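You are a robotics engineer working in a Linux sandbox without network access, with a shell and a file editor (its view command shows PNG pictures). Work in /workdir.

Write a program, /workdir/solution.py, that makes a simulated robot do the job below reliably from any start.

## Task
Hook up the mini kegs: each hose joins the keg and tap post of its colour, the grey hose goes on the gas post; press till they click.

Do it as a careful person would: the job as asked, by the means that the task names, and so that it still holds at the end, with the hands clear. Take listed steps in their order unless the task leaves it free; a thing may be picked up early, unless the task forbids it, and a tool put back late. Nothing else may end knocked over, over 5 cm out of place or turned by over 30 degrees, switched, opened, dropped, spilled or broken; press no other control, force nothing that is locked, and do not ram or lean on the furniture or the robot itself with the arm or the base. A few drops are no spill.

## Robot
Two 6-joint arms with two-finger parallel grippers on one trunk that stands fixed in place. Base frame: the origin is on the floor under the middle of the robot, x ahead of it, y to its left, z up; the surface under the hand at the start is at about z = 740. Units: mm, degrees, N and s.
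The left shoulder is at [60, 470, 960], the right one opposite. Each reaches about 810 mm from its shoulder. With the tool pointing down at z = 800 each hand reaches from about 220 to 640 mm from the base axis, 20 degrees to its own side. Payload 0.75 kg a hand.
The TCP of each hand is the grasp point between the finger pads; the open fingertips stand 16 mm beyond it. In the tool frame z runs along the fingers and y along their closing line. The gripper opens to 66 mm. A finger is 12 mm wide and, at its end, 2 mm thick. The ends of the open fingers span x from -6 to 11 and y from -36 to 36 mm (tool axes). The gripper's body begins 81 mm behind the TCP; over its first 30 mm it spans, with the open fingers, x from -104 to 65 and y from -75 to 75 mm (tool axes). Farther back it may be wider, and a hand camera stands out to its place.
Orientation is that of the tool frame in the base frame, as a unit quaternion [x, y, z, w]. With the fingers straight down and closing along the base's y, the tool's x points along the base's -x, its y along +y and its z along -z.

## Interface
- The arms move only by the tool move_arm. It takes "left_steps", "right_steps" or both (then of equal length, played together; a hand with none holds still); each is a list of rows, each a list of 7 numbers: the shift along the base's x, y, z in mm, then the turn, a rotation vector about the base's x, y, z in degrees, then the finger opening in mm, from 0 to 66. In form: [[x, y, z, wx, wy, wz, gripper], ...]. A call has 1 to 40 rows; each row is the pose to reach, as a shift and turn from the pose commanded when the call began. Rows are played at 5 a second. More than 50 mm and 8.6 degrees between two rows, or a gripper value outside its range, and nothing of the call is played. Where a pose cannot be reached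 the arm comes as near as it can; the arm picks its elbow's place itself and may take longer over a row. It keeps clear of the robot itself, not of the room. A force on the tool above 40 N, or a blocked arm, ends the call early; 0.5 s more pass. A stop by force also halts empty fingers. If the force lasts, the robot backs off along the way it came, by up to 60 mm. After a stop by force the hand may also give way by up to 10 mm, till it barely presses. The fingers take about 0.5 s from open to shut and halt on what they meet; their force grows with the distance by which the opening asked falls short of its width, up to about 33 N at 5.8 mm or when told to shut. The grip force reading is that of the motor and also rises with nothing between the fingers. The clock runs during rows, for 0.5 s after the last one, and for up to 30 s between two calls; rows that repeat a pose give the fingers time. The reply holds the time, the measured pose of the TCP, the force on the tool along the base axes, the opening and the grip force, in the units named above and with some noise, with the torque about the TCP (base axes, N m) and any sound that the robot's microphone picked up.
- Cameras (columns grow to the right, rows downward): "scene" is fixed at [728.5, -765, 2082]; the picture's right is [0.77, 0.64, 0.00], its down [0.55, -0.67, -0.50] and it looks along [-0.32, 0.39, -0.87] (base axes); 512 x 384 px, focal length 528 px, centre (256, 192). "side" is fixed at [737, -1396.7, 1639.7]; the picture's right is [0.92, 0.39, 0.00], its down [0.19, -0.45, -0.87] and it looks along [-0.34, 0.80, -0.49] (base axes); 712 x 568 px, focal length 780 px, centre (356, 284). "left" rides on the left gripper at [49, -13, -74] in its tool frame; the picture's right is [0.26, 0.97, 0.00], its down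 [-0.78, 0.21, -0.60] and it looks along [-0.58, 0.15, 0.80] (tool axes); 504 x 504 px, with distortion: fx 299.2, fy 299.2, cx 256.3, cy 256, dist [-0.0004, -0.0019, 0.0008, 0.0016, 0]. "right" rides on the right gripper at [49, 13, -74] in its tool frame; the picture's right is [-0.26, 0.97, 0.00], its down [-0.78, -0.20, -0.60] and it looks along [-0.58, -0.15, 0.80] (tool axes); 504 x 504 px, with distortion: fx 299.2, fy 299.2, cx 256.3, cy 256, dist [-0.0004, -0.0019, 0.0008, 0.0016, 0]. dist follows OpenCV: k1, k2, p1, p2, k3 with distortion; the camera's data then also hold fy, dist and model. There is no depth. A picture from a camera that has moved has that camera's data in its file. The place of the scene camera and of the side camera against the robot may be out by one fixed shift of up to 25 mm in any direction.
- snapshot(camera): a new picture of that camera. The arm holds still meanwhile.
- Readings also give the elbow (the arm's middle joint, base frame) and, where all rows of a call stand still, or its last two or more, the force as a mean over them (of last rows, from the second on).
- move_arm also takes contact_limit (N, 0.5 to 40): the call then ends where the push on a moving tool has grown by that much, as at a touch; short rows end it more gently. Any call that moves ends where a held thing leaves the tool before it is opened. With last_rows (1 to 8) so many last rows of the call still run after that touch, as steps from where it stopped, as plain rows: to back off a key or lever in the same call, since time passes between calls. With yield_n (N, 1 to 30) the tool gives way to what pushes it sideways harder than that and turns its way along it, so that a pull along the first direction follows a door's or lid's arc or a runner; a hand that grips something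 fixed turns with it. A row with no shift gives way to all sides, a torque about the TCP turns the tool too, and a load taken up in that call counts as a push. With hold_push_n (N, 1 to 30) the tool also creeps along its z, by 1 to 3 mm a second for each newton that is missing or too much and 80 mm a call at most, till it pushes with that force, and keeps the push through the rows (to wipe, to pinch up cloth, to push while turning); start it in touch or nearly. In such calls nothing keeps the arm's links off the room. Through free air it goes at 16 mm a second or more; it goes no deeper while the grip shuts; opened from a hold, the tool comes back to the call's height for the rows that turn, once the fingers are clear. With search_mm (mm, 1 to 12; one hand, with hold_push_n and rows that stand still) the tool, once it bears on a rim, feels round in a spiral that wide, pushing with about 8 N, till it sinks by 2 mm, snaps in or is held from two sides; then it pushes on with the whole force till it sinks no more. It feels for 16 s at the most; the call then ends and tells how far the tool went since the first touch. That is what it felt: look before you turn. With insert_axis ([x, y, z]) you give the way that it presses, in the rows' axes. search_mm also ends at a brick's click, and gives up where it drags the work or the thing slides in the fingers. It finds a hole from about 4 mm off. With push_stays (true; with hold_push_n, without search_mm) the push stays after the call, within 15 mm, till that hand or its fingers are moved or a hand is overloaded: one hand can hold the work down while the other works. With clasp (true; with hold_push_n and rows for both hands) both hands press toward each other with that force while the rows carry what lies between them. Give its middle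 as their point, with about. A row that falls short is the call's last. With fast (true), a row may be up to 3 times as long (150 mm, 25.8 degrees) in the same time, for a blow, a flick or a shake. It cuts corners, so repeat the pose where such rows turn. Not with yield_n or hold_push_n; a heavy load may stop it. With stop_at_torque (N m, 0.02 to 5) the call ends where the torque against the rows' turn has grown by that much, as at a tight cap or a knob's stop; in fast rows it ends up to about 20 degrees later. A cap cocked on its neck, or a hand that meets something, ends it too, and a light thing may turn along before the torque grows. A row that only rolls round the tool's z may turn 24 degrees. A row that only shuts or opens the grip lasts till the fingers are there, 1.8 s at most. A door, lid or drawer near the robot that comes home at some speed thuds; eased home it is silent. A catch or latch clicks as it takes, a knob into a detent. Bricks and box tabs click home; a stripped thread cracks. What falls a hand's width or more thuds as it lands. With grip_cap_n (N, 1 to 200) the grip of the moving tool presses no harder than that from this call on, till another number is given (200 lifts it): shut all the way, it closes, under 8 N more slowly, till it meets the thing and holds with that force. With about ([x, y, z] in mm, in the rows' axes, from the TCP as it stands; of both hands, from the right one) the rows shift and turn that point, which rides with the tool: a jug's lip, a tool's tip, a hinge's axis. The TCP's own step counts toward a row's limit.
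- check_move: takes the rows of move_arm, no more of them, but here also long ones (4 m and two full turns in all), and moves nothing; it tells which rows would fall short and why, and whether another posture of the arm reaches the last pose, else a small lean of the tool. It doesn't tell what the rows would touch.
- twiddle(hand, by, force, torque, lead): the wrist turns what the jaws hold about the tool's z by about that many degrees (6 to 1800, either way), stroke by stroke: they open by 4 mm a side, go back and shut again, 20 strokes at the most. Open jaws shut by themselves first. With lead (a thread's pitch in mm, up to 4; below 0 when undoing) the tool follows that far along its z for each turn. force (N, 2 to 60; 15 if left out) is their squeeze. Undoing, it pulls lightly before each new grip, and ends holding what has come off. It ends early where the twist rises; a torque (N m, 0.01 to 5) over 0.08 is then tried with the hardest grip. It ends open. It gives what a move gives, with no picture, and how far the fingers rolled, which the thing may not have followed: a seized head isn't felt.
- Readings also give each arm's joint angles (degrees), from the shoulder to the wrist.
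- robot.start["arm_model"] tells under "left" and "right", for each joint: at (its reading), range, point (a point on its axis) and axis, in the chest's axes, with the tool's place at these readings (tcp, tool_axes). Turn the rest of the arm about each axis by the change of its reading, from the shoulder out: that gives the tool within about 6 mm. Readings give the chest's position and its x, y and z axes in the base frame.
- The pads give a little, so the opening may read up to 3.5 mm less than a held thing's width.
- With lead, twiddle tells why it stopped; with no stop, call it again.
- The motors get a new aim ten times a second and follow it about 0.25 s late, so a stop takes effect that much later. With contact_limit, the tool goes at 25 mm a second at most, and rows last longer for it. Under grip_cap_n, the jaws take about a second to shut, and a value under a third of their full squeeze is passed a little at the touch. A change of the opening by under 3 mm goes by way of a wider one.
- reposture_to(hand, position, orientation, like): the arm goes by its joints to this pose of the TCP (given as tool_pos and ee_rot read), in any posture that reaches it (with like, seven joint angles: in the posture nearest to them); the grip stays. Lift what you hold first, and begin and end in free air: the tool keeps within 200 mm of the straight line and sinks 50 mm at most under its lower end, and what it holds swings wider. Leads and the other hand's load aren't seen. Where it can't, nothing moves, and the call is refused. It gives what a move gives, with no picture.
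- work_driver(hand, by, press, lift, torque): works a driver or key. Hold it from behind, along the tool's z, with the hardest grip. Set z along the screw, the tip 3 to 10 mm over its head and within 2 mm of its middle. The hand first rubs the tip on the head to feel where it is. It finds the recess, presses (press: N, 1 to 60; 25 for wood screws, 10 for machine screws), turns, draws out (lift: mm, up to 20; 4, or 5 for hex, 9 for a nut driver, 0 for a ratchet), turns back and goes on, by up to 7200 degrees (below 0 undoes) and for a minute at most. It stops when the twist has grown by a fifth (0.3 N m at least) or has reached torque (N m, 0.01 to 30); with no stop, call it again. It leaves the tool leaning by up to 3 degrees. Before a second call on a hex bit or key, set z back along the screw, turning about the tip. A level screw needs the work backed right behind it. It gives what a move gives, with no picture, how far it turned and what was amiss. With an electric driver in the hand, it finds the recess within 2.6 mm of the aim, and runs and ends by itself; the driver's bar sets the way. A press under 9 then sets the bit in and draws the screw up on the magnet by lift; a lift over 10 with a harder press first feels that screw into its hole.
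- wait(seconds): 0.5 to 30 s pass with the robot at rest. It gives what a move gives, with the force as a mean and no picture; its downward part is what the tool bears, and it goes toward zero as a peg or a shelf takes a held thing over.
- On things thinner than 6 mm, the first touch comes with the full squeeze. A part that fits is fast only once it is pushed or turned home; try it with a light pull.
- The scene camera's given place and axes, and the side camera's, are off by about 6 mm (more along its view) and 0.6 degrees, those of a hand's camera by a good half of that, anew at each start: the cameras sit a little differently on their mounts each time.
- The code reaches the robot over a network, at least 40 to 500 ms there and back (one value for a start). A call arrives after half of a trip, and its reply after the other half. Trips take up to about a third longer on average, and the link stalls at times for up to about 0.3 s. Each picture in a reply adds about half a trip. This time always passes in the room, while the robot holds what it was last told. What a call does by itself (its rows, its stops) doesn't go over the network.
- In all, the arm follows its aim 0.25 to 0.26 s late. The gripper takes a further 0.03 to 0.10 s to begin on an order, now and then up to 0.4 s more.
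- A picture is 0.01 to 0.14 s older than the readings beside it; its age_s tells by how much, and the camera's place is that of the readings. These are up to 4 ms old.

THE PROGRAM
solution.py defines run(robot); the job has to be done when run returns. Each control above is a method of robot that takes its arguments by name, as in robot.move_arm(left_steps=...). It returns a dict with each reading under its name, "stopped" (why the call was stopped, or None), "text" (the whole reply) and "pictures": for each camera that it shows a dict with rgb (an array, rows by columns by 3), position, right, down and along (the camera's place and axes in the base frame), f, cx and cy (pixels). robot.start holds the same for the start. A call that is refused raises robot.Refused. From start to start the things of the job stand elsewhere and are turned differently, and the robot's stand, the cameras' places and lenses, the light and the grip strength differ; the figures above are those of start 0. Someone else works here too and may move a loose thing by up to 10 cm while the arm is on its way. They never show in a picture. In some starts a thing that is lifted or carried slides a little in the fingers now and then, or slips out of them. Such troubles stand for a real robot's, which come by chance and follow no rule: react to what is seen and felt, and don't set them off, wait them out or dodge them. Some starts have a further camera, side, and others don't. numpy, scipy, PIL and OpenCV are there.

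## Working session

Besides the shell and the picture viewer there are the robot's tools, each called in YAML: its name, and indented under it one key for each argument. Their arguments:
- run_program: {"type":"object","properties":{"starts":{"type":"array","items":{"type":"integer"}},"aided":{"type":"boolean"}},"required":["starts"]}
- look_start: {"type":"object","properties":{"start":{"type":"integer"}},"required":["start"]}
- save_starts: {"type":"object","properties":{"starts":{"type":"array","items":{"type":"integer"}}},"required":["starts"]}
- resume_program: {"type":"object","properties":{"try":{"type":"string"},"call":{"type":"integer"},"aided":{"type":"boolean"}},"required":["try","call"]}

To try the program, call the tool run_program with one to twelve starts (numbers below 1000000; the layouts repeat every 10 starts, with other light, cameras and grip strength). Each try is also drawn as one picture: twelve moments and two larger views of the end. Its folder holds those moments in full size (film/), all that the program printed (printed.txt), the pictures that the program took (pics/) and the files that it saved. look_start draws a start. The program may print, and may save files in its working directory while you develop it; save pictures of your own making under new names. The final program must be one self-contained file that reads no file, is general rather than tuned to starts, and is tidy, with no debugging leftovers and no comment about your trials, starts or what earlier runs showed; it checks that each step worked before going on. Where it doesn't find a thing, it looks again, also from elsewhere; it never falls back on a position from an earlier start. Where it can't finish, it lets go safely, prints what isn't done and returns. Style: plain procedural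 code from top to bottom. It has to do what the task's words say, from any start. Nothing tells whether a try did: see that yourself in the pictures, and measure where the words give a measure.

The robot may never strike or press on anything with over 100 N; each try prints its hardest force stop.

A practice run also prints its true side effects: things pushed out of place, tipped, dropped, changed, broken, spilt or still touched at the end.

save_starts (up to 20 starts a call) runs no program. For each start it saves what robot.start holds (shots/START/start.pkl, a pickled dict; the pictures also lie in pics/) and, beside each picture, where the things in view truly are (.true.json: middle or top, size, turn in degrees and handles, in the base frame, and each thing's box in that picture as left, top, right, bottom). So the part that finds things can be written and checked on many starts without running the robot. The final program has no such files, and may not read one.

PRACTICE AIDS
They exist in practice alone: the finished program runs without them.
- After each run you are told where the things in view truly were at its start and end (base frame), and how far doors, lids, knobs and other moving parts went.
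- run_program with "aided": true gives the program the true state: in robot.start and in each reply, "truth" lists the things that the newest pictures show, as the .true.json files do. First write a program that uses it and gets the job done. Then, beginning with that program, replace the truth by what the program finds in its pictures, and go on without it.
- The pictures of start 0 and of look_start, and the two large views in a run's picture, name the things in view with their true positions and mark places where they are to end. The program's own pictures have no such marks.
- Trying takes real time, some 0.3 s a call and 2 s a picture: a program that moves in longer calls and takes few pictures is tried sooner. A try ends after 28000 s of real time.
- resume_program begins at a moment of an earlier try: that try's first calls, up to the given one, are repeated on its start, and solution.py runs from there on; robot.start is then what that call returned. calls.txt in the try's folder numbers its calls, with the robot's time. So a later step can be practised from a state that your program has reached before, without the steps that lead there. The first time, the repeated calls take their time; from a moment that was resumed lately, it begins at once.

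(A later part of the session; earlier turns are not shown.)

View /workdir/v/a.png

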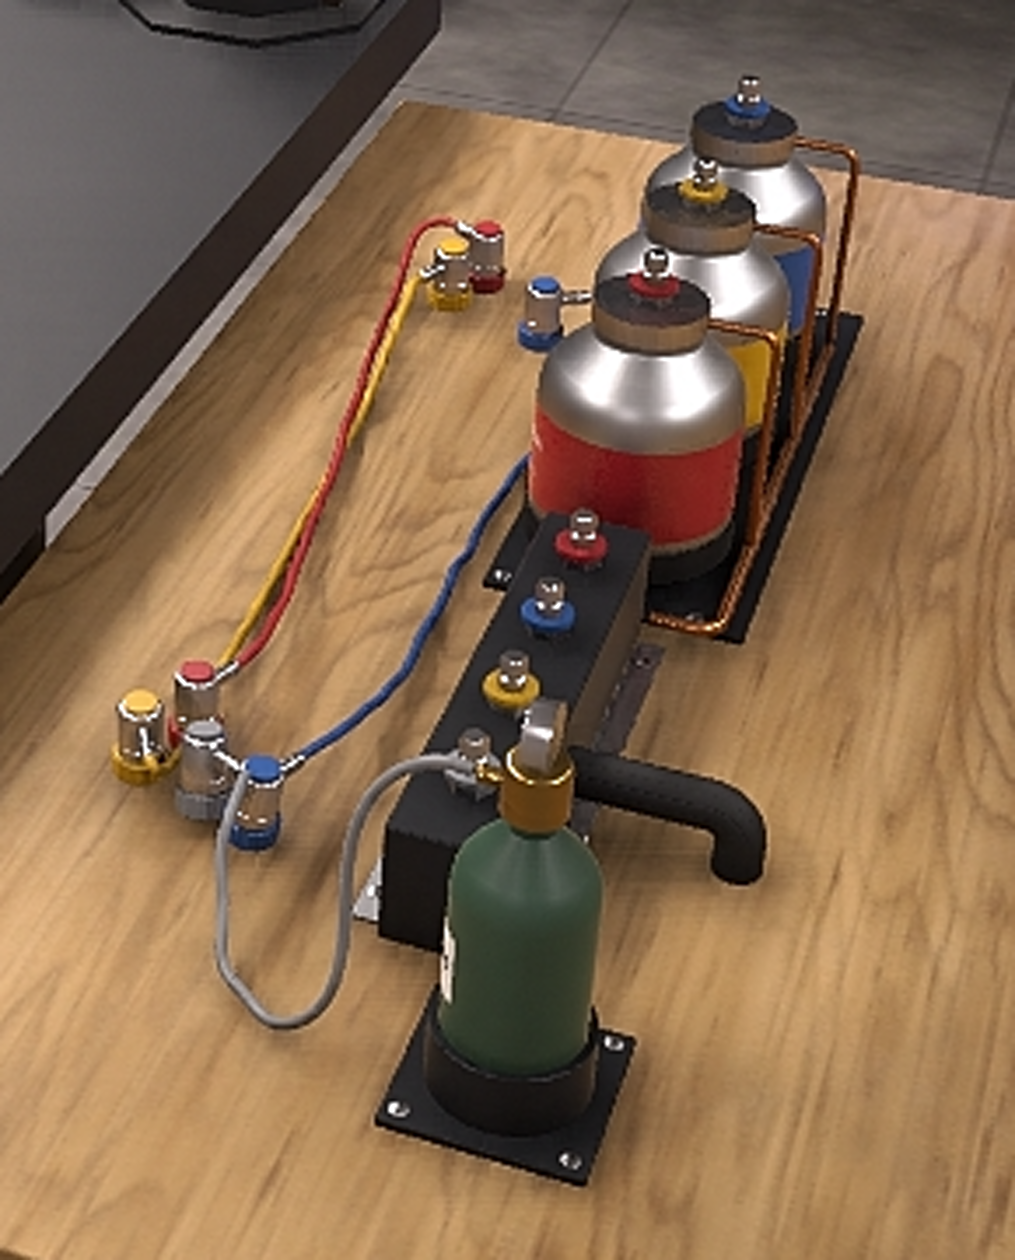

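View /workdir/v/sc.png

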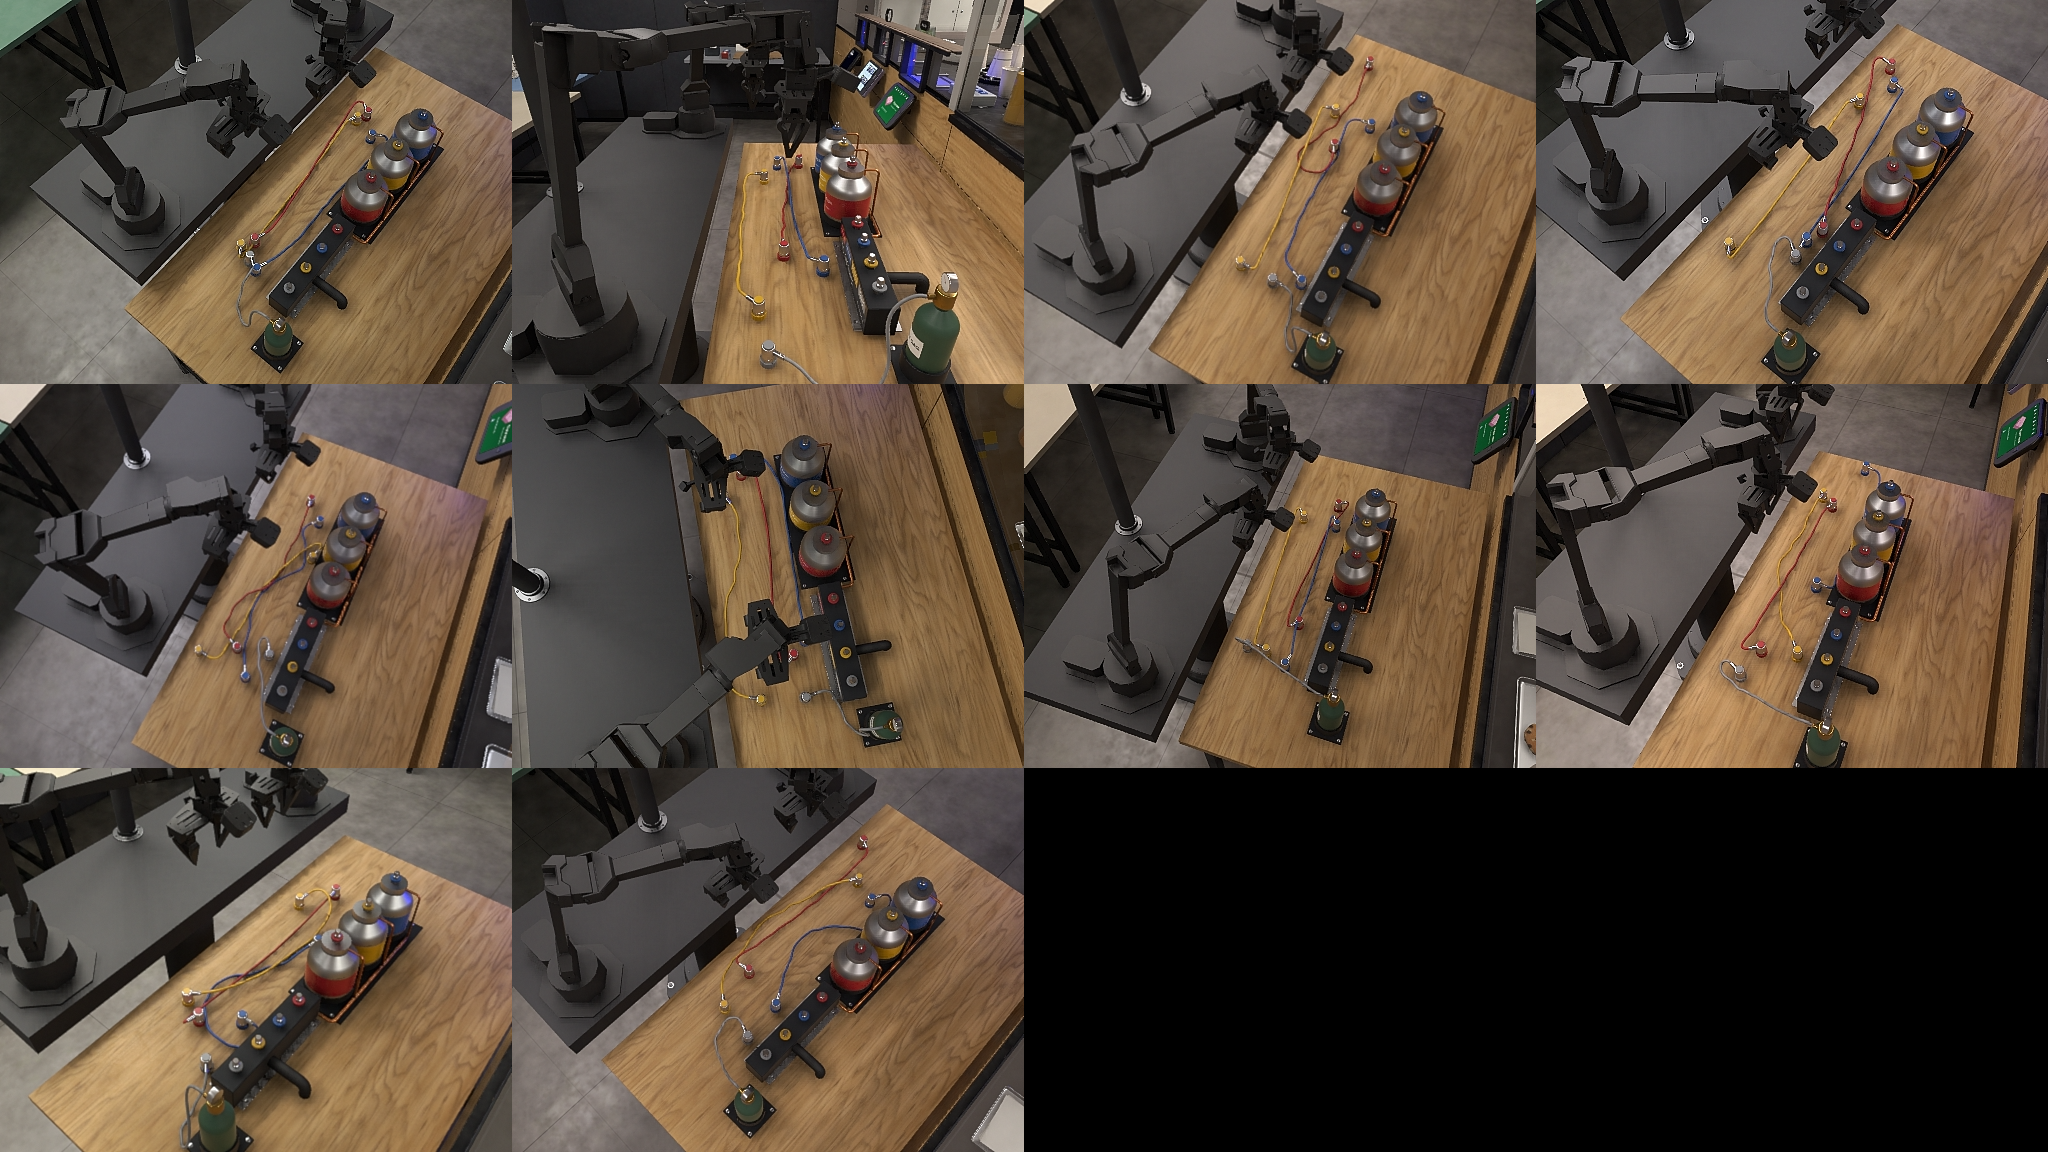

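View /workdir/v/r.png

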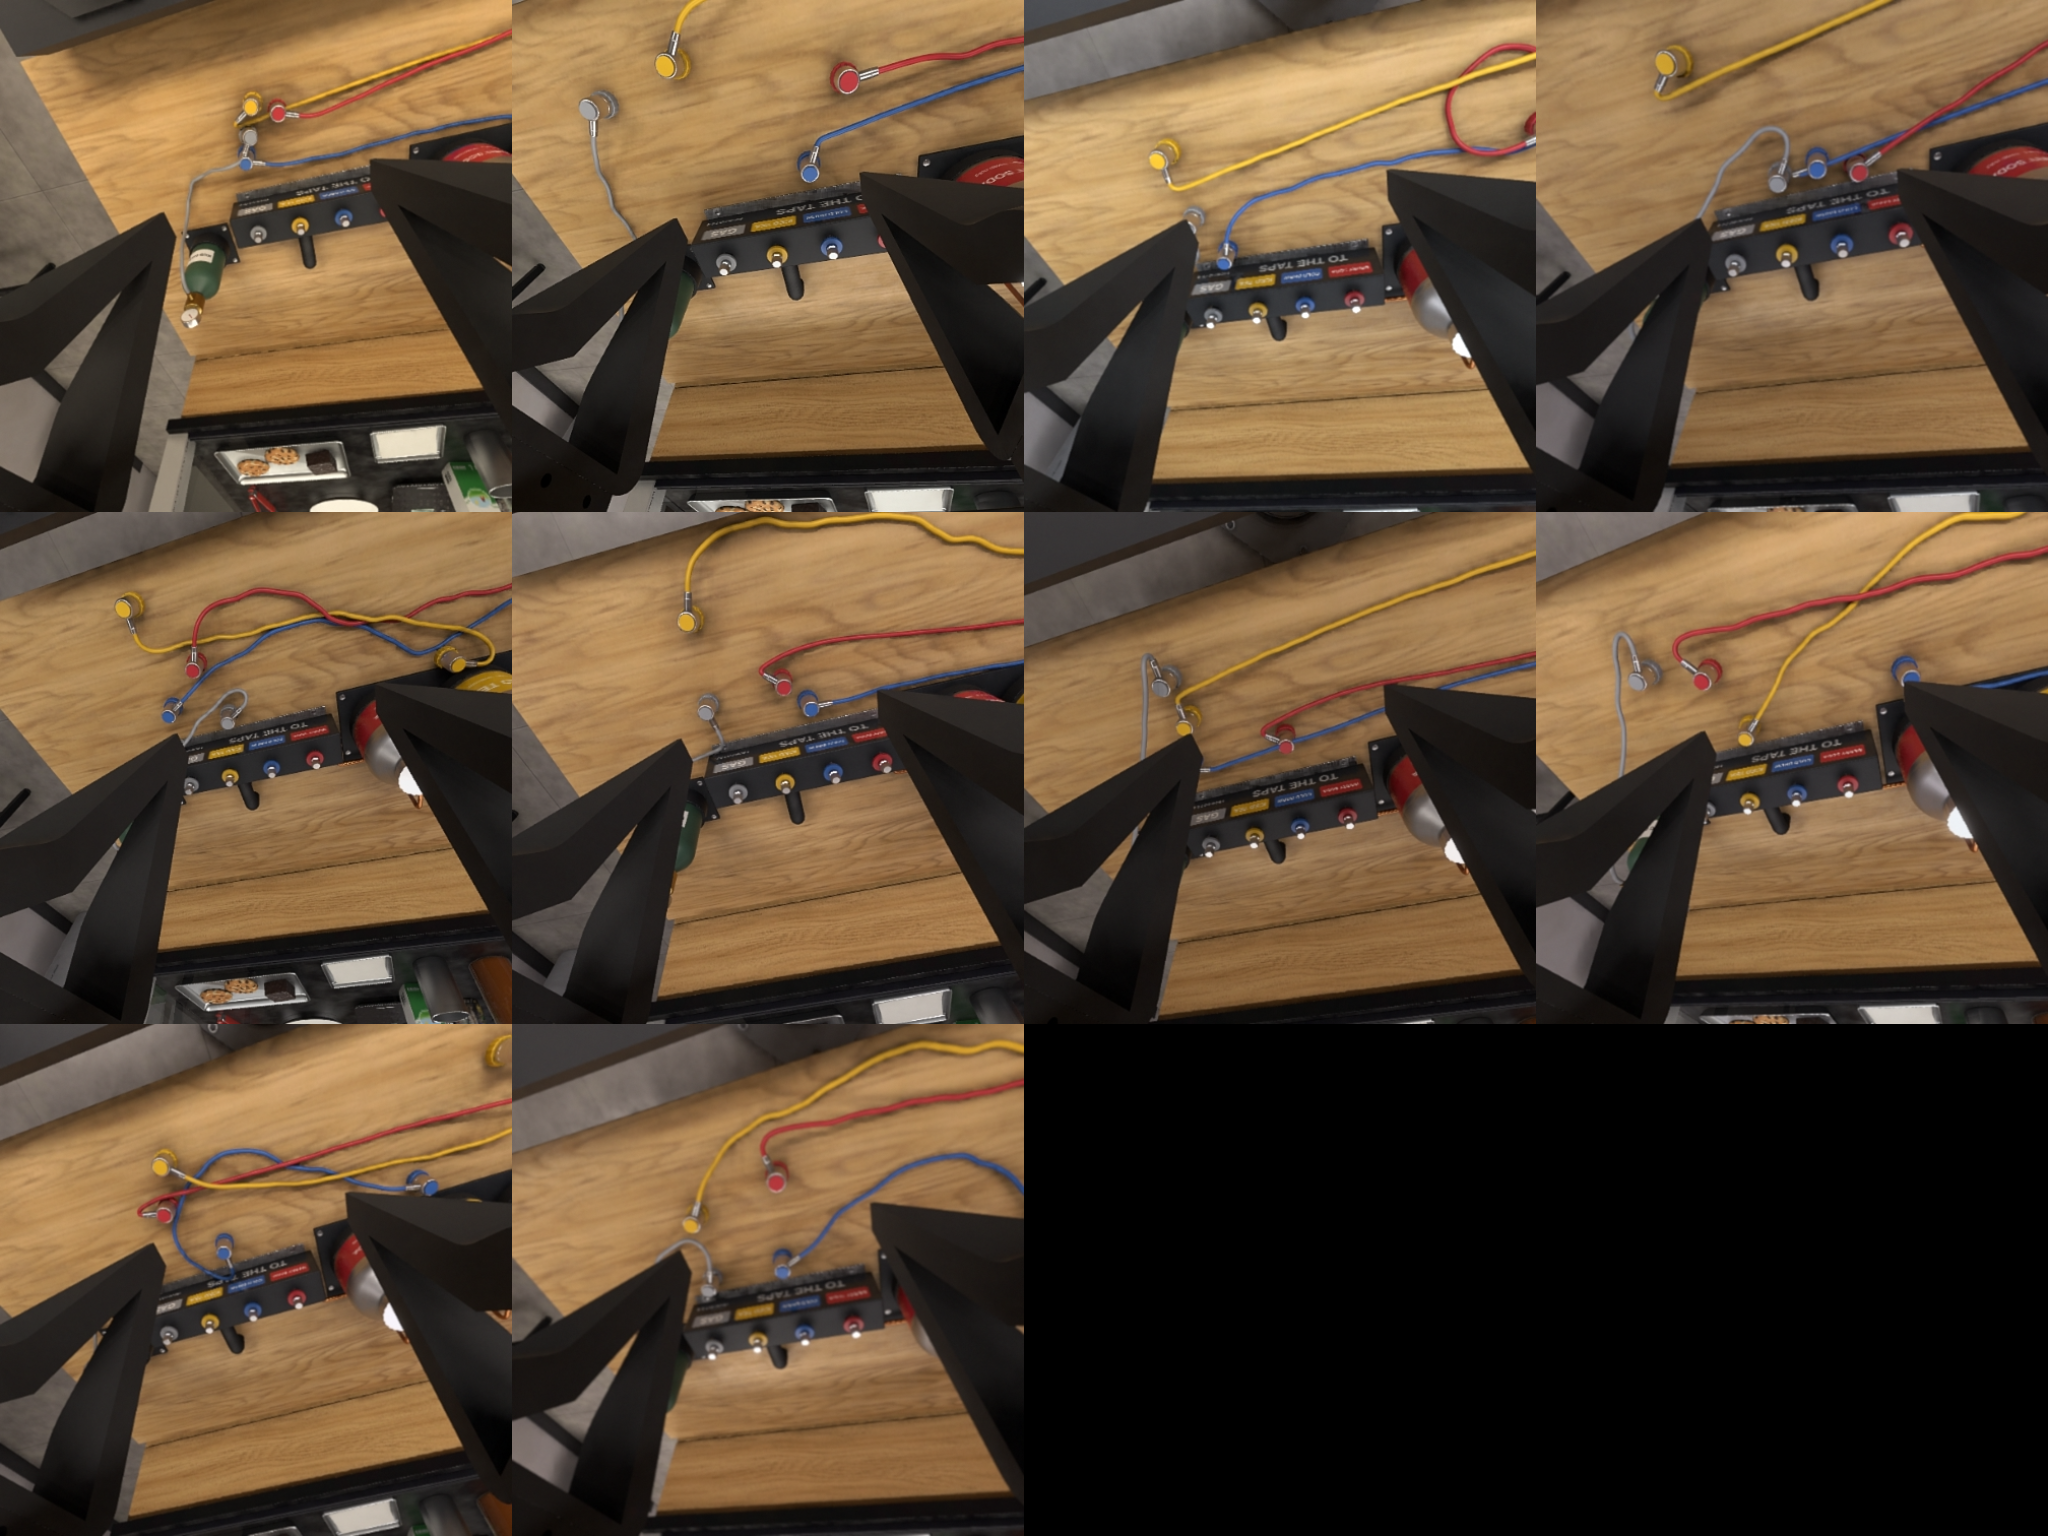

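```bash
cd /workdir; python3 -c "
import json,pickle,glob
for i in range(20):
    d=pickle.load(open(f'shots/{i}/start.pkl','rb'))
    print('==',i,d['left_tool_pos'],d['right_tool_pos'],d['chest position'],d['arm_model']['left']['point'][1],d['arm_model']['right']['point'][1], [round(d['pictures'][c]['f']) for c in d['pictures']])
    t=json.load(open(f'shots/{i}/pics/000_scene.true.json'))
    print('  ',' | '.join('%s %s y%d t%d'%(x['name'].split()[0][:3],[int(v) for v in x['centre']],x['yaw'],x['tilt']) for x in t['things'] if 'plug' in x['name']), [x['name'] for x in t['things'] if 'hose' not in x['name']])
"
```

```text
== 0 [287.1, 26.2, 1058.9] [278.3, -312.3, 1186.3] [-0.0, -0.1, 960.1] [60.0, 470.0, 0.0] [60.0, -470.0, 0.0] [528, 299, 299, 780]
   yel [301, 207, 763] y-25 t3 | yel [304, -352, 763] y31 t2 | red [313, 250, 762] y-124 t0 | red [320, -308, 763] y160 t2 | blu [379, 185, 762] y120 t0 | blu [377, -372, 764] y159 t8 | gre [347, -365, 766] y57 t12 []
== 1 [276.9, 81.2, 1059.5] [359.5, -212.1, 1060.5] [-0.1, 0.1, 959.9] [60.0, 470.0, 0.0] [60.0, -470.0, 0.0] [379, 299, 299, 780]
   yel [304, 233, 762] y-93 t0 | yel [305, -327, 762] y-129 t0 | red [430, 357, 762] y163 t0 | red [362, -146, 762] y-177 t0 | blu [354, 342, 762] y149 t0 | blu [445, -201, 762] y-114 t0 | gre [332, -435, 762] y59 t0 []
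== 2 [272.8, 96.0, 1059.7] [269.7, -102.8, 1059.9] [-0.1, 0.1, 960.2] [60.0, 470.0, 0.0] [60.0, -470.0, 0.0] [528, 299, 299, 780]
   yel [304, 281, 762] y-74 t0 | yel [314, -280, 762] y85 t0 | red [321, 504, 762] y5 t0 | red [362, 161, 762] y19 t0 | blu [420, 282, 762] y-83 t0 | blu [465, -248, 762] y-111 t0 | gre [409, -282, 762] y84 t0 []
== 3 [282.8, 55.8, 1059.2] [372.1, -239.8, 1060.8] [0.1, -0.0, 960.1] [60.0, 470.0, 0.0] [60.0, -470.0, 0.0] [513, 299, 299, 780]
   yel [306, 178, 763] y-32 t0 | yel [312, -382, 762] y38 t0 | red [305, 346, 762] y-95 t0 | red [462, -202, 763] y-153 t3 | blu [358, 289, 763] y79 t0 | blu [450, -257, 762] y5 t0 | gre [452, -301, 762] y-123 t0 []
== 4 [288.2, 0.3, 1058.7] [298.5, -293.3, 1140.0] [-0.0, -0.1, 960.1] [60.0, 470.0, 0.0] [60.0, -470.0, 0.0] [427, 299, 299, 780]
   yel [455, -46, 762] y162 t0 | yel [276, -471, 762] y81 t0 | red [367, 143, 762] y7 t0 | red [362, -413, 762] y-113 t0 | blu [422, 79, 762] y-40 t0 | blu [423, -475, 763] y-151 t0 | gre [457, -389, 762] y-150 t0 []
== 5 [282.4, 58.6, 1059.6] [333.5, -299.3, 1101.3] [0.2, 0.0, 959.9] [60.0, 470.0, 0.0] [60.0, -470.0, 0.0] [528, 299, 299, 639]
   yel [311, 178, 762] y25 t0 | yel [304, -378, 762] y-109 t0 | red [371, 247, 762] y90 t0 | red [408, -287, 762] y-42 t0 | blu [358, 290, 762] y101 t0 | blu [450, -248, 762] y178 t0 | gre [425, -394, 762] y100 t0 []
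== 6 [265.1, 115.3, 1102.1] [271.3, -99.0, 1059.8] [-0.1, -0.1, 960.0] [60.0, 470.0, 0.0] [60.0, -470.0, 0.0] [528, 299, 299, 697]
   yel [305, 286, 762] y-137 t0 | yel [354, -250, 762] y-97 t0 | red [413, 376, 762] y120 t0 | red [418, -134, 762] y-40 t0 | blu [425, 285, 762] y-149 t0 | blu [427, -273, 763] y165 t0 | gre [297, -253, 763] y-96 t3 []
== 7 [270.4, 101.9, 1106.6] [315.0, -158.1, 1059.8] [-0.1, 0.1, 960.1] [60.0, 470.0, 0.0] [60.0, -470.0, 0.0] [432, 299, 299, 780]
   yel [323, 275, 762] y-8 t0 | yel [453, -290, 762] y-138 t0 | red [366, 243, 763] y-18 t0 | red [363, -317, 762] y-58 t0 | blu [419, 465, 762] y74 t0 | blu [432, -76, 762] y83 t0 | gre [342, -393, 762] y-111 t0 []
== 8 [280.5, 67.9, 1059.4] [301.6, -184.2, 1106.9] [0.1, -0.0, 960.0] [60.0, 470.0, 0.0] [60.0, -470.0, 0.0] [515, 299, 299, 521]
   yel [312, 153, 762] y171 t0 | yel [310, -285, 762] y136 t0 | red [367, 241, 763] y4 t5 | red [365, -317, 762] y-13 t0 | blu [441, 44, 763] y-12 t0 | blu [451, -256, 763] y90 t0 | gre [462, -392, 762] y43 t0 []
== 9 [262.6, 120.9, 1115.1] [269.0, -104.3, 1060.3] [-0.1, 0.1, 960.1] [60.0, 470.0, 0.0] [60.0, -470.0, 0.0] [528, 299, 299, 658]
   yel [351, 308, 762] y-33 t0 | yel [349, -247, 762] y-126 t0 | red [277, 430, 762] y59 t0 | red [322, -131, 762] y-78 t0 | blu [427, 287, 762] y153 t0 | blu [447, -148, 762] y-154 t0 | gre [453, -266, 762] y-112 t0 []
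== 10 [288.0, 5.0, 1058.6] [379.4, -373.7, 1129.6] [0.1, 0.2, 960.0] [60.0, 470.0, 0.0] [60.0, -470.0, 0.0] [528, 299, 299, 706]
   yel [301, 207, 763] y-25 t3 | yel [304, -352, 763] y31 t2 | red [313, 250, 762] y-124 t0 | red [320, -308, 763] y160 t2 | blu [379, 185, 762] y120 t0 | blu [377, -372, 764] y159 t8 | gre [347, -365, 766] y57 t12 []
== 11 [281.8, 63.8, 1096.6] [276.5, -221.2, 1160.0] [0.2, -0.1, 960.1] [60.0, 470.0, 0.0] [60.0, -470.0, 0.0] [528, 299, 299, 649]
   yel [304, 233, 762] y-93 t0 | yel [305, -327, 762] y-129 t0 | red [430, 357, 762] y163 t0 | red [362, -146, 762] y-177 t0 | blu [354, 342, 762] y149 t0 | blu [445, -201, 762] y-114 t0 | gre [332, -435, 762] y59 t0 []
== 12 [263.8, 119.6, 1106.2] [313.0, -163.9, 1060.4] [-0.0, -0.1, 960.0] [60.0, 470.0, 0.0] [60.0, -470.0, 0.0] [528, 299, 299, 780]
   yel [304, 281, 762] y-74 t0 | yel [314, -280, 762] y85 t0 | red [321, 504, 762] y5 t0 | red [362, 161, 762] y19 t0 | blu [420, 282, 762] y-83 t0 | blu [465, -248, 762] y-111 t0 | gre [409, -282, 762] y84 t0 []
== 13 [285.2, 41.3, 1058.8] [339.9, -242.8, 1098.1] [-0.0, -0.0, 959.9] [60.0, 470.0, 0.0] [60.0, -470.0, 0.0] [479, 299, 299, 763]
   yel [306, 178, 763] y-32 t0 | yel [312, -382, 762] y38 t0 | red [305, 346, 762] y-95 t0 | red [462, -202, 763] y-153 t3 | blu [358, 289, 763] y79 t0 | blu [450, -257, 762] y5 t0 | gre [452, -301, 762] y-123 t0 []
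== 14 [287.9, -1.2, 1057.9] [302.6, -289.4, 1134.6] [0.0, -0.2, 959.9] [60.0, 470.0, 0.0] [60.0, -470.0, 0.0] [436, 299, 299, 780]
   yel [455, -46, 762] y162 t0 | yel [276, -471, 762] y81 t0 | red [367, 143, 762] y7 t0 | red [362, -413, 762] y-113 t0 | blu [422, 79, 762] y-40 t0 | blu [423, -475, 763] y-151 t0 | gre [457, -389, 762] y-150 t0 []
== 15 [287.5, 14.2, 1058.7] [332.5, -253.9, 1113.7] [0.2, -0.0, 959.9] [60.0, 470.0, 0.0] [60.0, -470.0, 0.0] [521, 299, 299, 780]
   yel [311, 178, 762] y25 t0 | yel [304, -378, 762] y-109 t0 | red [372, 247, 762] y90 t0 | red [408, -287, 762] y-42 t0 | blu [358, 290, 762] y101 t0 | blu [450, -248, 762] y178 t0 | gre [425, -395, 762] y100 t0 []
== 16 [268.9, 105.6, 1098.2] [263.5, -118.8, 1099.3] [-0.2, -0.0, 959.9] [60.0, 470.0, 0.0] [60.0, -470.0, 0.0] [485, 299, 299, 780]
   yel [305, 286, 762] y-137 t0 | yel [354, -250, 762] y-97 t0 | red [413, 376, 762] y120 t0 | red [418, -134, 762] y-40 t0 | blu [425, 285, 762] y-149 t0 | blu [427, -273, 763] y165 t0 | gre [297, -253, 763] y-96 t3 []
== 17 [274.3, 90.6, 1059.7] [295.7, -193.6, 1130.8] [-0.0, -0.1, 960.0] [60.0, 470.0, 0.0] [60.0, -470.0, 0.0] [421, 299, 299, 565]
   yel [323, 275, 762] y-8 t0 | yel [453, -290, 762] y-138 t0 | red [366, 243, 763] y-18 t0 | red [363, -317, 762] y-58 t0 | blu [419, 465, 762] y74 t0 | blu [432, -76, 762] y83 t0 | gre [343, -393, 762] y-111 t0 []
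== 18 [283.9, 51.5, 1087.1] [346.4, -233.2, 1060.8] [-0.0, 0.0, 959.9] [60.0, 470.0, 0.0] [60.0, -470.0, 0.0] [470, 299, 299, 531]
   yel [312, 153, 762] y171 t0 | yel [310, -285, 762] y136 t0 | red [367, 241, 763] y4 t5 | red [365, -317, 762] y-13 t0 | blu [441, 44, 763] y-12 t0 | blu [451, -256, 763] y90 t0 | gre [462, -392, 762] y43 t0 []
== 19 [273.3, 94.3, 1059.7] [313.2, -163.1, 1060.3] [0.1, -0.2, 960.0] [60.0, 470.0, 0.0] [60.0, -470.0, 0.0] [528, 299, 299, 780]
   yel [351, 308, 762] y-33 t0 | yel [349, -247, 762] y-126 t0 | red [277, 430, 762] y59 t0 | red [322, -131, 762] y-78 t0 | blu [427, 287, 762] y153 t0 | blu [447, -148, 762] y-154 t0 | gre [453, -266, 762] y-112 t0 []
```

```bash
cd /workdir; mkdir -p dev; cat > dev/base.py <<'EOF'
import pickle, time
import numpy as np
import cv2
from scipy.spatial.transform import Rotation as Rot

DOWN = Rot.from_quat([0, 1, 0, 0])
LOG = []
S = {}
def note(kind, r, **kw):
    d = {k: v for k, v in r.items()}
    d['kind'] = kind; d.update(kw)
    d['cmd'] = {h: (S[h]['p'].copy(), S[h]['R'].as_quat()) for h in ('left', 'right')}
    LOG.append(d); S['last'] = r
    return r
def init(robot):
    r = robot.start
    for h in ('left', 'right'):
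        S[h] = dict(p=np.array(r[h + '_tool_pos'], float), R=Rot.from_quat(r[h + '_ee_rot']), g=66.0)
    note('start', r)
def pose(yaw=0, pitch=0, roll=0):
    return Rot.from_euler('z', yaw, degrees=True) * Rot.from_euler('y', pitch, degrees=True) * Rot.from_euler('x', roll, degrees=True) * DOWN
def go(robot, h, p=None, R=None, g=None, step=30, hold=1, show=False, **kw):
    s = S[h]
    p = s['p'] if p is None else np.array(p, float)
    R = s['R'] if R is None else R
    g = s['g'] if g is None else g
    d = p - s['p']; w = (R * s['R'].inv()).as_rotvec(degrees=True)
    n = int(max(1, np.ceil(np.linalg.norm(d) / step), np.ceil(np.linalg.norm(w) / 7)))
    rows = [[*(d * k / n), *(w * k / n), g] for k in range(1, n + 1)]
    rows += [rows[-1]] * hold
    r = robot.move_arm(**{h + '_steps': [[float(x) for x in q] for q in rows]}, **kw)
    s.update(p=p, R=R, g=g)
    note('move', r, hand=h)
    q = np.array(r[h + '_tool_pos']); e = (Rot.from_quat(r[h + '_ee_rot']) * R.inv()).as_rotvec(degrees=True)
    print(len(LOG) - 1, h, 't', r['clock'], 'cmd', p.round(1), 'err', (q - p).round(1), e.round(1), 'F', r[h + '_contact_force'], 'open', r[h + '_opening'], r[h + '_grip_force'], r['stopped'], list(r.get('pictures', {})))
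    if show: print(r['text'])
    return r
def snap(robot, c):
    r = robot.snapshot(camera=c)
    note('snap', r, cam=c)
    print(len(LOG) - 1, 'snap', c)
    return r
def dump():
    pickle.dump(LOG, open('log.pkl', 'wb'))
EOF
cat > dev/e1.py <<'EOF'
def run(robot):
    init(robot)
    print(robot.check_move(right_steps=[[100,0,-100,0,0,0,66]])['text'])
    go(robot, 'left', [300, 250, 1060], pose(), show=True)
    r = snap(robot, 'left'); print(r['text'], r.keys())
    for p, R in (([330,-250,950],pose()),([330,-250,880],pose()),([330,-320,880],pose()),([400,-320,880],pose()),([400,-250,880],pose()),([450,-250,900],pose()),([490,-250,900],pose()),([490,-250,870],pose()),([490,-200,870],pose()),([490,-200,900],pose(0,30)),([360,-146,860],pose(0,0)),([360,-146,810],pose(0,0)),([330,-146,790],pose(0,-20)),([330,-146,900],pose(0,0))):
        r = go(robot, 'right', p, R)
        if 'right' not in r.get('pictures', {}): snap(robot, 'right')
    for p, R in (([350,300,1000],pose()),([450,250,1020],pose()),([480,150,1000],pose()),([480,150,1000],pose(0,30))):
        r = go(robot, 'left', p, R)
        if 'left' not in r.get('pictures', {}): snap(robot, 'left')
    dump()
EOF
cat dev/base.py dev/e1.py > solution.py
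```

```text
(no output)
```

run_program:
  starts: [1]
  aided: true

```text
start 1: the program ran to its end; ended at 29 s after 39 calls; force stops 0; side effects: none; picture: runs/002_start1/film.png
truly, at the start (base frame, mm): yellow hose middle [257.0, -33.0, 752.0]; yellow hose plug middle [304.0, 233.0, 762.0], turned -93.0 degrees; yellow hose plug middle [305.0, -327.0, 762.0], turned -129.0 degrees; red hose middle [385.0, 161.0, 750.0]; red hose plug middle [430.0, 357.0, 762.0], turned 163.0 degrees; red hose plug middle [362.0, -146.0, 762.0], turned -177.0 degrees; blue hose middle [394.0, 91.0, 755.0]; blue hose plug middle [354.0, 342.0, 762.0], turned 149.0 degrees; blue hose plug middle [445.0, -201.0, 762.0], turned -114.0 degrees; grey gas hose middle [477.0, -468.0, 800.0]; grey hose plug middle [332.0, -435.0, 762.0], turned 59.0 degrees
truly, at the end (base frame, mm): yellow hose middle [257.0, -33.0, 752.0]; yellow hose plug middle [304.0, 233.0, 762.0], turned -93.0 degrees; yellow hose plug middle [305.0, -327.0, 762.0], turned -129.0 degrees; red hose middle [385.0, 161.0, 750.0]; red hose plug middle [430.0, 357.0, 762.0], turned 163.0 degrees; red hose plug middle [362.0, -146.0, 762.0], turned -177.0 degrees; blue hose middle [394.0, 91.0, 755.0]; blue hose plug middle [354.0, 342.0, 762.0], turned 149.0 degrees; blue hose plug middle [445.0, -201.0, 762.0], turned -114.0 degrees; grey gas hose middle [477.0, -468.0, 800.0]; grey hose plug middle [332.0, -435.0, 762.0], turned 59.0 degrees
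0], [0.0, 1.0, 0.0], [0.0, 0.0, 1.0]]
2 snap left
taken dict_keys(['stopped', 'text', 'taken', 'truth', 'pictures'])
3 right t 4.0 cmd [ 330. -250.  950.] err [-0.1 -0.3 -2.9] [-0.2  0.3 -0.1] F [7.5, 5.1, 0.9] open 66.0 0.0 None []
4 snap right
5 right t 5.4 cmd [ 330. -250.  880.] err [-0.3 -0.6  5.7] [ 0.6 -0.6 -0.1] F [0.1, 0.6, 3.2] open 66.0 0.0 None []
6 snap right
7 right t 6.8 cmd [ 330. -320.  880.] err [-1.6  0.2 -1.5] [ 0.2  0.5 -0.2] F [7.5, 4.5, -1.2] open 66.0 0.0 None []
8 snap right
9 right t 8.3 cmd [ 400. -320.  880.] err [-5.7 -0.7  2.2] [ 0.5  0.  -0.2] F [-5.6, -2.6, -0.8] open 66.0 0.0 None []
10 snap right
11 right t 9.8 cmd [ 400. -250.  880.] err [-5.4 -1.8  1.9] [ 0.5  0.  -0.2] F [-6.8, -4.8, 0.4] open 66.0 0.2 None []
12 snap right
13 right t 11.0 cmd [ 450. -250.  900.] err [-4.7  0.5  0.7] [ 0.3  0.1 -0.3] F [-8.4, -4.5, -0.9] open 66.0 0.0 None []
14 snap right
15 right t 12.2 cmd [ 490. -250.  900.] err [-3.9 -0.9 -2.1] [ 0.3  0.1 -0.3] F [-9.3, -4.3, -1.1] open 66.0 0.1 None []
16 snap right
17 right t 13.3 cmd [ 490. -250.  870.] err [-0.9  0.7  4.4] [ 0.6 -0.3 -0.2] F [2.6, 1.4, 2.8] open 66.0 0.0 None []
18 snap right
19 right t 14.6 cmd [ 490. -200.  870.] err [-4.6 -3.4 -1.7] [0.3 0.1 0. ] F [-10.4, -6.4, 0.1] open 66.0 0.1 None []
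20 snap right
21 right t 16.4 cmd [ 490. -200.  900.] err [ 0.3 -0.8 -0.3] [ 0.1 -0.6 -0.4] F [-13.9, -6.8, -1.6] open 66.0 0.0 None []
22 snap right
23 right t 18.4 cmd [ 360. -146.  860.] err [-0.4 -0.4 -3.6] [-0.3  0.3  0.1] F [6.8, 8.0, -2.8] open 66.0 0.0 None []
24 snap right
25 right t 19.6 cmd [ 360. -146.  810.] err [-1.  -1.4  5.2] [ 0.5 -0.5  0.1] F [1.2, 1.5, 2.6] open 66.0 0.1 None []
26 snap right
27 right t 21.1 cmd [ 330. -146.  790.] err [-2.7 -4.5 -4.1] [-1.1  0.4  0. ] F [4.3, 7.3, -3.4] open 66.0 0.0 None []
28 snap right
29 right t 22.7 cmd [ 330. -146.  900.] err [-4.2 -3.7 -9.5] [-1.   0.5 -0.2] F [0.3, 0.0, -4.6] open 66.0 0.0 None []
30 snap right
31 left t 24.4 cmd [ 350.  300. 1000.] err [0.4 0.5 6.4] [-0.6 -0.2  0.2] F [0.2, -0.9, 2.7] open 65.9 0.0 None []
32 snap left
33 left t 26.1 cmd [ 450.  250. 1020.] err [-1.7  0.9  1.2] [-0.3  0.3  0.1] F [-8.1, 5.6, -3.7] open 65.9 0.1 None []
34 snap left
35 left t 27.7 cmd [ 480.  150. 1000.] err [ 1.9  2.4 -0.2] [-0.2  0.3  0. ] F [-10.8, 7.7, -4.0] open 65.9 0.1 None []
36 snap left
37 left t 29.1 cmd [ 480.  150. 1000.] err [ 1.   0.5 -7.9] [  0.  -18.2   0.6] F [-4.9, 2.6, -3.2] open 65.9 0.1 None []
38 snap left
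```

```bash
cd /workdir; ls runs/002_start1 runs/002_start1/pics | head -80; head -c 2500 runs/002_start1/printed.txt; head -20 runs/002_start1/calls.txt
cat > dev/mont.py <<'EOF'
import sys, cv2, numpy as np, glob
def mont(files, out, cols=4, size=None):
    ims=[]
    for f in files:
        im=cv2.imread(f) if isinstance(f,str) else f
        if size: im=cv2.resize(im,(size,int(size*im.shape[0]/im.shape[1])),interpolation=cv2.INTER_AREA if size<im.shape[1] else cv2.INTER_CUBIC)
        else: im=im.copy()
        if isinstance(f,str): cv2.putText(im,f.split('/')[-1][:-4],(3,14),0,0.5,(255,255,0),1)
        ims.append(im)
    H=max(i.shape[0] for i in ims); W=max(i.shape[1] for i in ims)
    rows=(len(ims)+cols-1)//cols
    o=np.zeros((rows*H,cols*W,3),np.uint8)
    for k,im in enumerate(ims): o[k//cols*H:k//cols*H+im.shape[0],k%cols*W:k%cols*W+im.shape[1]]=im
    cv2.imwrite(out,o)
if __name__=='__main__':
    mont(sys.argv[4:],sys.argv[1],int(sys.argv[2]),int(sys.argv[3]) or None)
EOF
python3 dev/mont.py v/a.png 4 0 $(ls runs/002_start1/pics/*.png | grep -v 000_ | tail -n +2 | head -16)
```

```text
runs/002_start1:
calls.txt
film
film.png
log.pkl
pics
printed.txt
solution.py

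runs/002_start1/pics:
000_left.json
000_left.png
000_right.json
000_right.png
000_scene.json
000_scene.png
000_side.json
000_side.png
003_left.json
003_left.png
005_right.json
005_right.png
008_right.json
008_right.png
010_right.json
010_right.png
012_right.json
012_right.png
014_right.json
014_right.png
017_right.json
017_right.png
019_right.json
019_right.png
021_right.json
021_right.png
023_right.json
023_right.png
026_right.json
026_right.png
028_right.json
028_right.png
030_right.json
030_right.png
032_right.json
032_right.png
035_right.json
035_right.png
037_left.json
037_left.png
039_left.json
039_left.png
041_left.json
041_left.png
044_left.json
044_left.png
every row is in reach
1 left t 2.1 cmd [ 300.  250. 1060.] err [ 1.2 -0.1  2.4] [0.2 0.6 0.3] F [6.0, -6.1, 3.3] open 65.9 0.0 None []
clock: 2.1
left_tool_pos: [301.2, 249.9, 1062.4]
left_ee_rot: [-0.003, 1.0, 0.002, -0.005]
left_contact_force: [6.0, -6.1, 3.3]
left_torque: [0.24, 0.1, 0.02]
left_opening: 65.9
left_grip_force: 0.0
left_joint angles: [42.3, -5.8, 0.0, 96.2, 0.2, 90.2, 42.6]
left_elbow: [83.0, 454.1, 1265.0]
right_tool_pos: [359.8, -212.5, 1060.5]
right_ee_rot: [-0.002, 1.0, -0.005, -0.004]
right_contact_force: [0.4, 1.0, 0.7]
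right_torque: [0.06, -0.01, 0.03]
right_opening: 66.0
right_grip_force: 0.0
right_joint angles: [40.7, 7.5, 0.0, 80.5, -0.1, 92.8, 40.5]
right_elbow: [133.1, -405.9, 1250.0]
left joints allow a turn about the tool's z of: [210.0, -130.0]
chest position: [-0.1, 0.1, 959.9]
chest axes: [[1.0, 0.0, 0.0], [0.0, 1.0, 0.0], [0.0, 0.0, 1.0]]
2 snap left
taken dict_keys(['stopped', 'text', 'taken', 'truth', 'pictures'])
3 right t 4.0 cmd [ 330. -250.  950.] err [-0.1 -0.3 -2.9] [-0.2  0.3 -0.1] F [7.5, 5.1, 0.9] open 66.0 0.0 None []
4 snap right
5 right t 5.4 cmd [ 330. -250.  880.] err [-0.3 -0.6  5.7] [ 0.6 -0.6 -0.1] F [0.1, 0.6, 3.2] open 66.0 0.0 None []
6 snap right
7 right t 6.8 cmd [ 330. -320.  880.] err [-1.6  0.2 -1.5] [ 0.2  0.5 -0.2] F [7.5, 4.5, -1.2] open 66.0 0.0 None []
8 snap right
9 right t 8.3 cmd [ 400. -320.  880.] err [-5.7 -0.7  2.2] [ 0.5  0.  -0.2] F [-5.6, -2.6, -0.8] open 66.0 0.0 None []
10 snap right
11 right t 9.8 cmd [ 400. -250.  880.] err [-5.4 -1.8  1.9] [ 0.5  0.  -0.2] F [-6.8, -4.8, 0.4] open 66.0 0.2 None []
12 snap right
13 right t 11.0 cmd [ 450. -250.  900.] err [-4.7  0.5  0.7] [ 0.3  0.1 -0.3] F [-8.4, -4.5, -0.9] open 66.0 0.0 None []
14 snap right
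15 right t 12.2 cmd [ 490. -250.  900.] err [-3.9 -0.9 -2.1] [ 0.3  0.1 -0.3] F [-9.3, -4.3, -1.1] open 66.0 0.1 None []
16 snap right
17 right t 13.3 cmd [ 490. -250.  870.] err [-0.9  0.7  4.4] [ 0.6 -0.3 -0.2] F [2.6, 1.4, 2.8] open 66.0 0.0 None []
18 snap right
19 right t 14.6 cmd [ 490. -200.  870.] err [-4.6 -3.4 -1.7] [0.3 0.1 0. ] F [-10.4, -6.4, 0.1] open 66.0 0.1 None []
20 snap right
21 right t 16.4 cmd [ 490. -200.  900.] err [ 0.3 -0.8 -0.3] [ 0.1 -0.6 -0.4] F [-13.9, -6.8, -1.6] open 66.0 0.0 None []
22 snap right
23 right t 18.4 cmd [ 360. -146.  860.] err [-0.4 -0.4 -3.6] [-0.3  0.3  0.1] F [6.8, 8.0, -2.8] open 66.0 0.0 None []
24 snap right
25 right t 19.6 cmd [ 360. -146.  810.] err [-1.  -1.4  5.2] [ 0.5 -0.5  0.1] 1 0.1 s check_move
2 2.1 s move_arm
3 2.2 s snapshot
4 4.0 s move_arm
5 4.0 s snapshot
6 5.4 s move_arm
7 5.5 s snapshot
8 6.8 s move_arm
9 6.9 s snapshot
10 8.3 s move_arm
11 8.4 s snapshot
12 9.8 s move_arm
13 9.8 s snapshot
14 11.0 s move_arm
15 11.1 s snapshot
16 12.2 s move_arm
17 12.3 s snapshot
18 13.3 s move_arm
19 13.4 s snapshot
20 14.6 s move_arm
```

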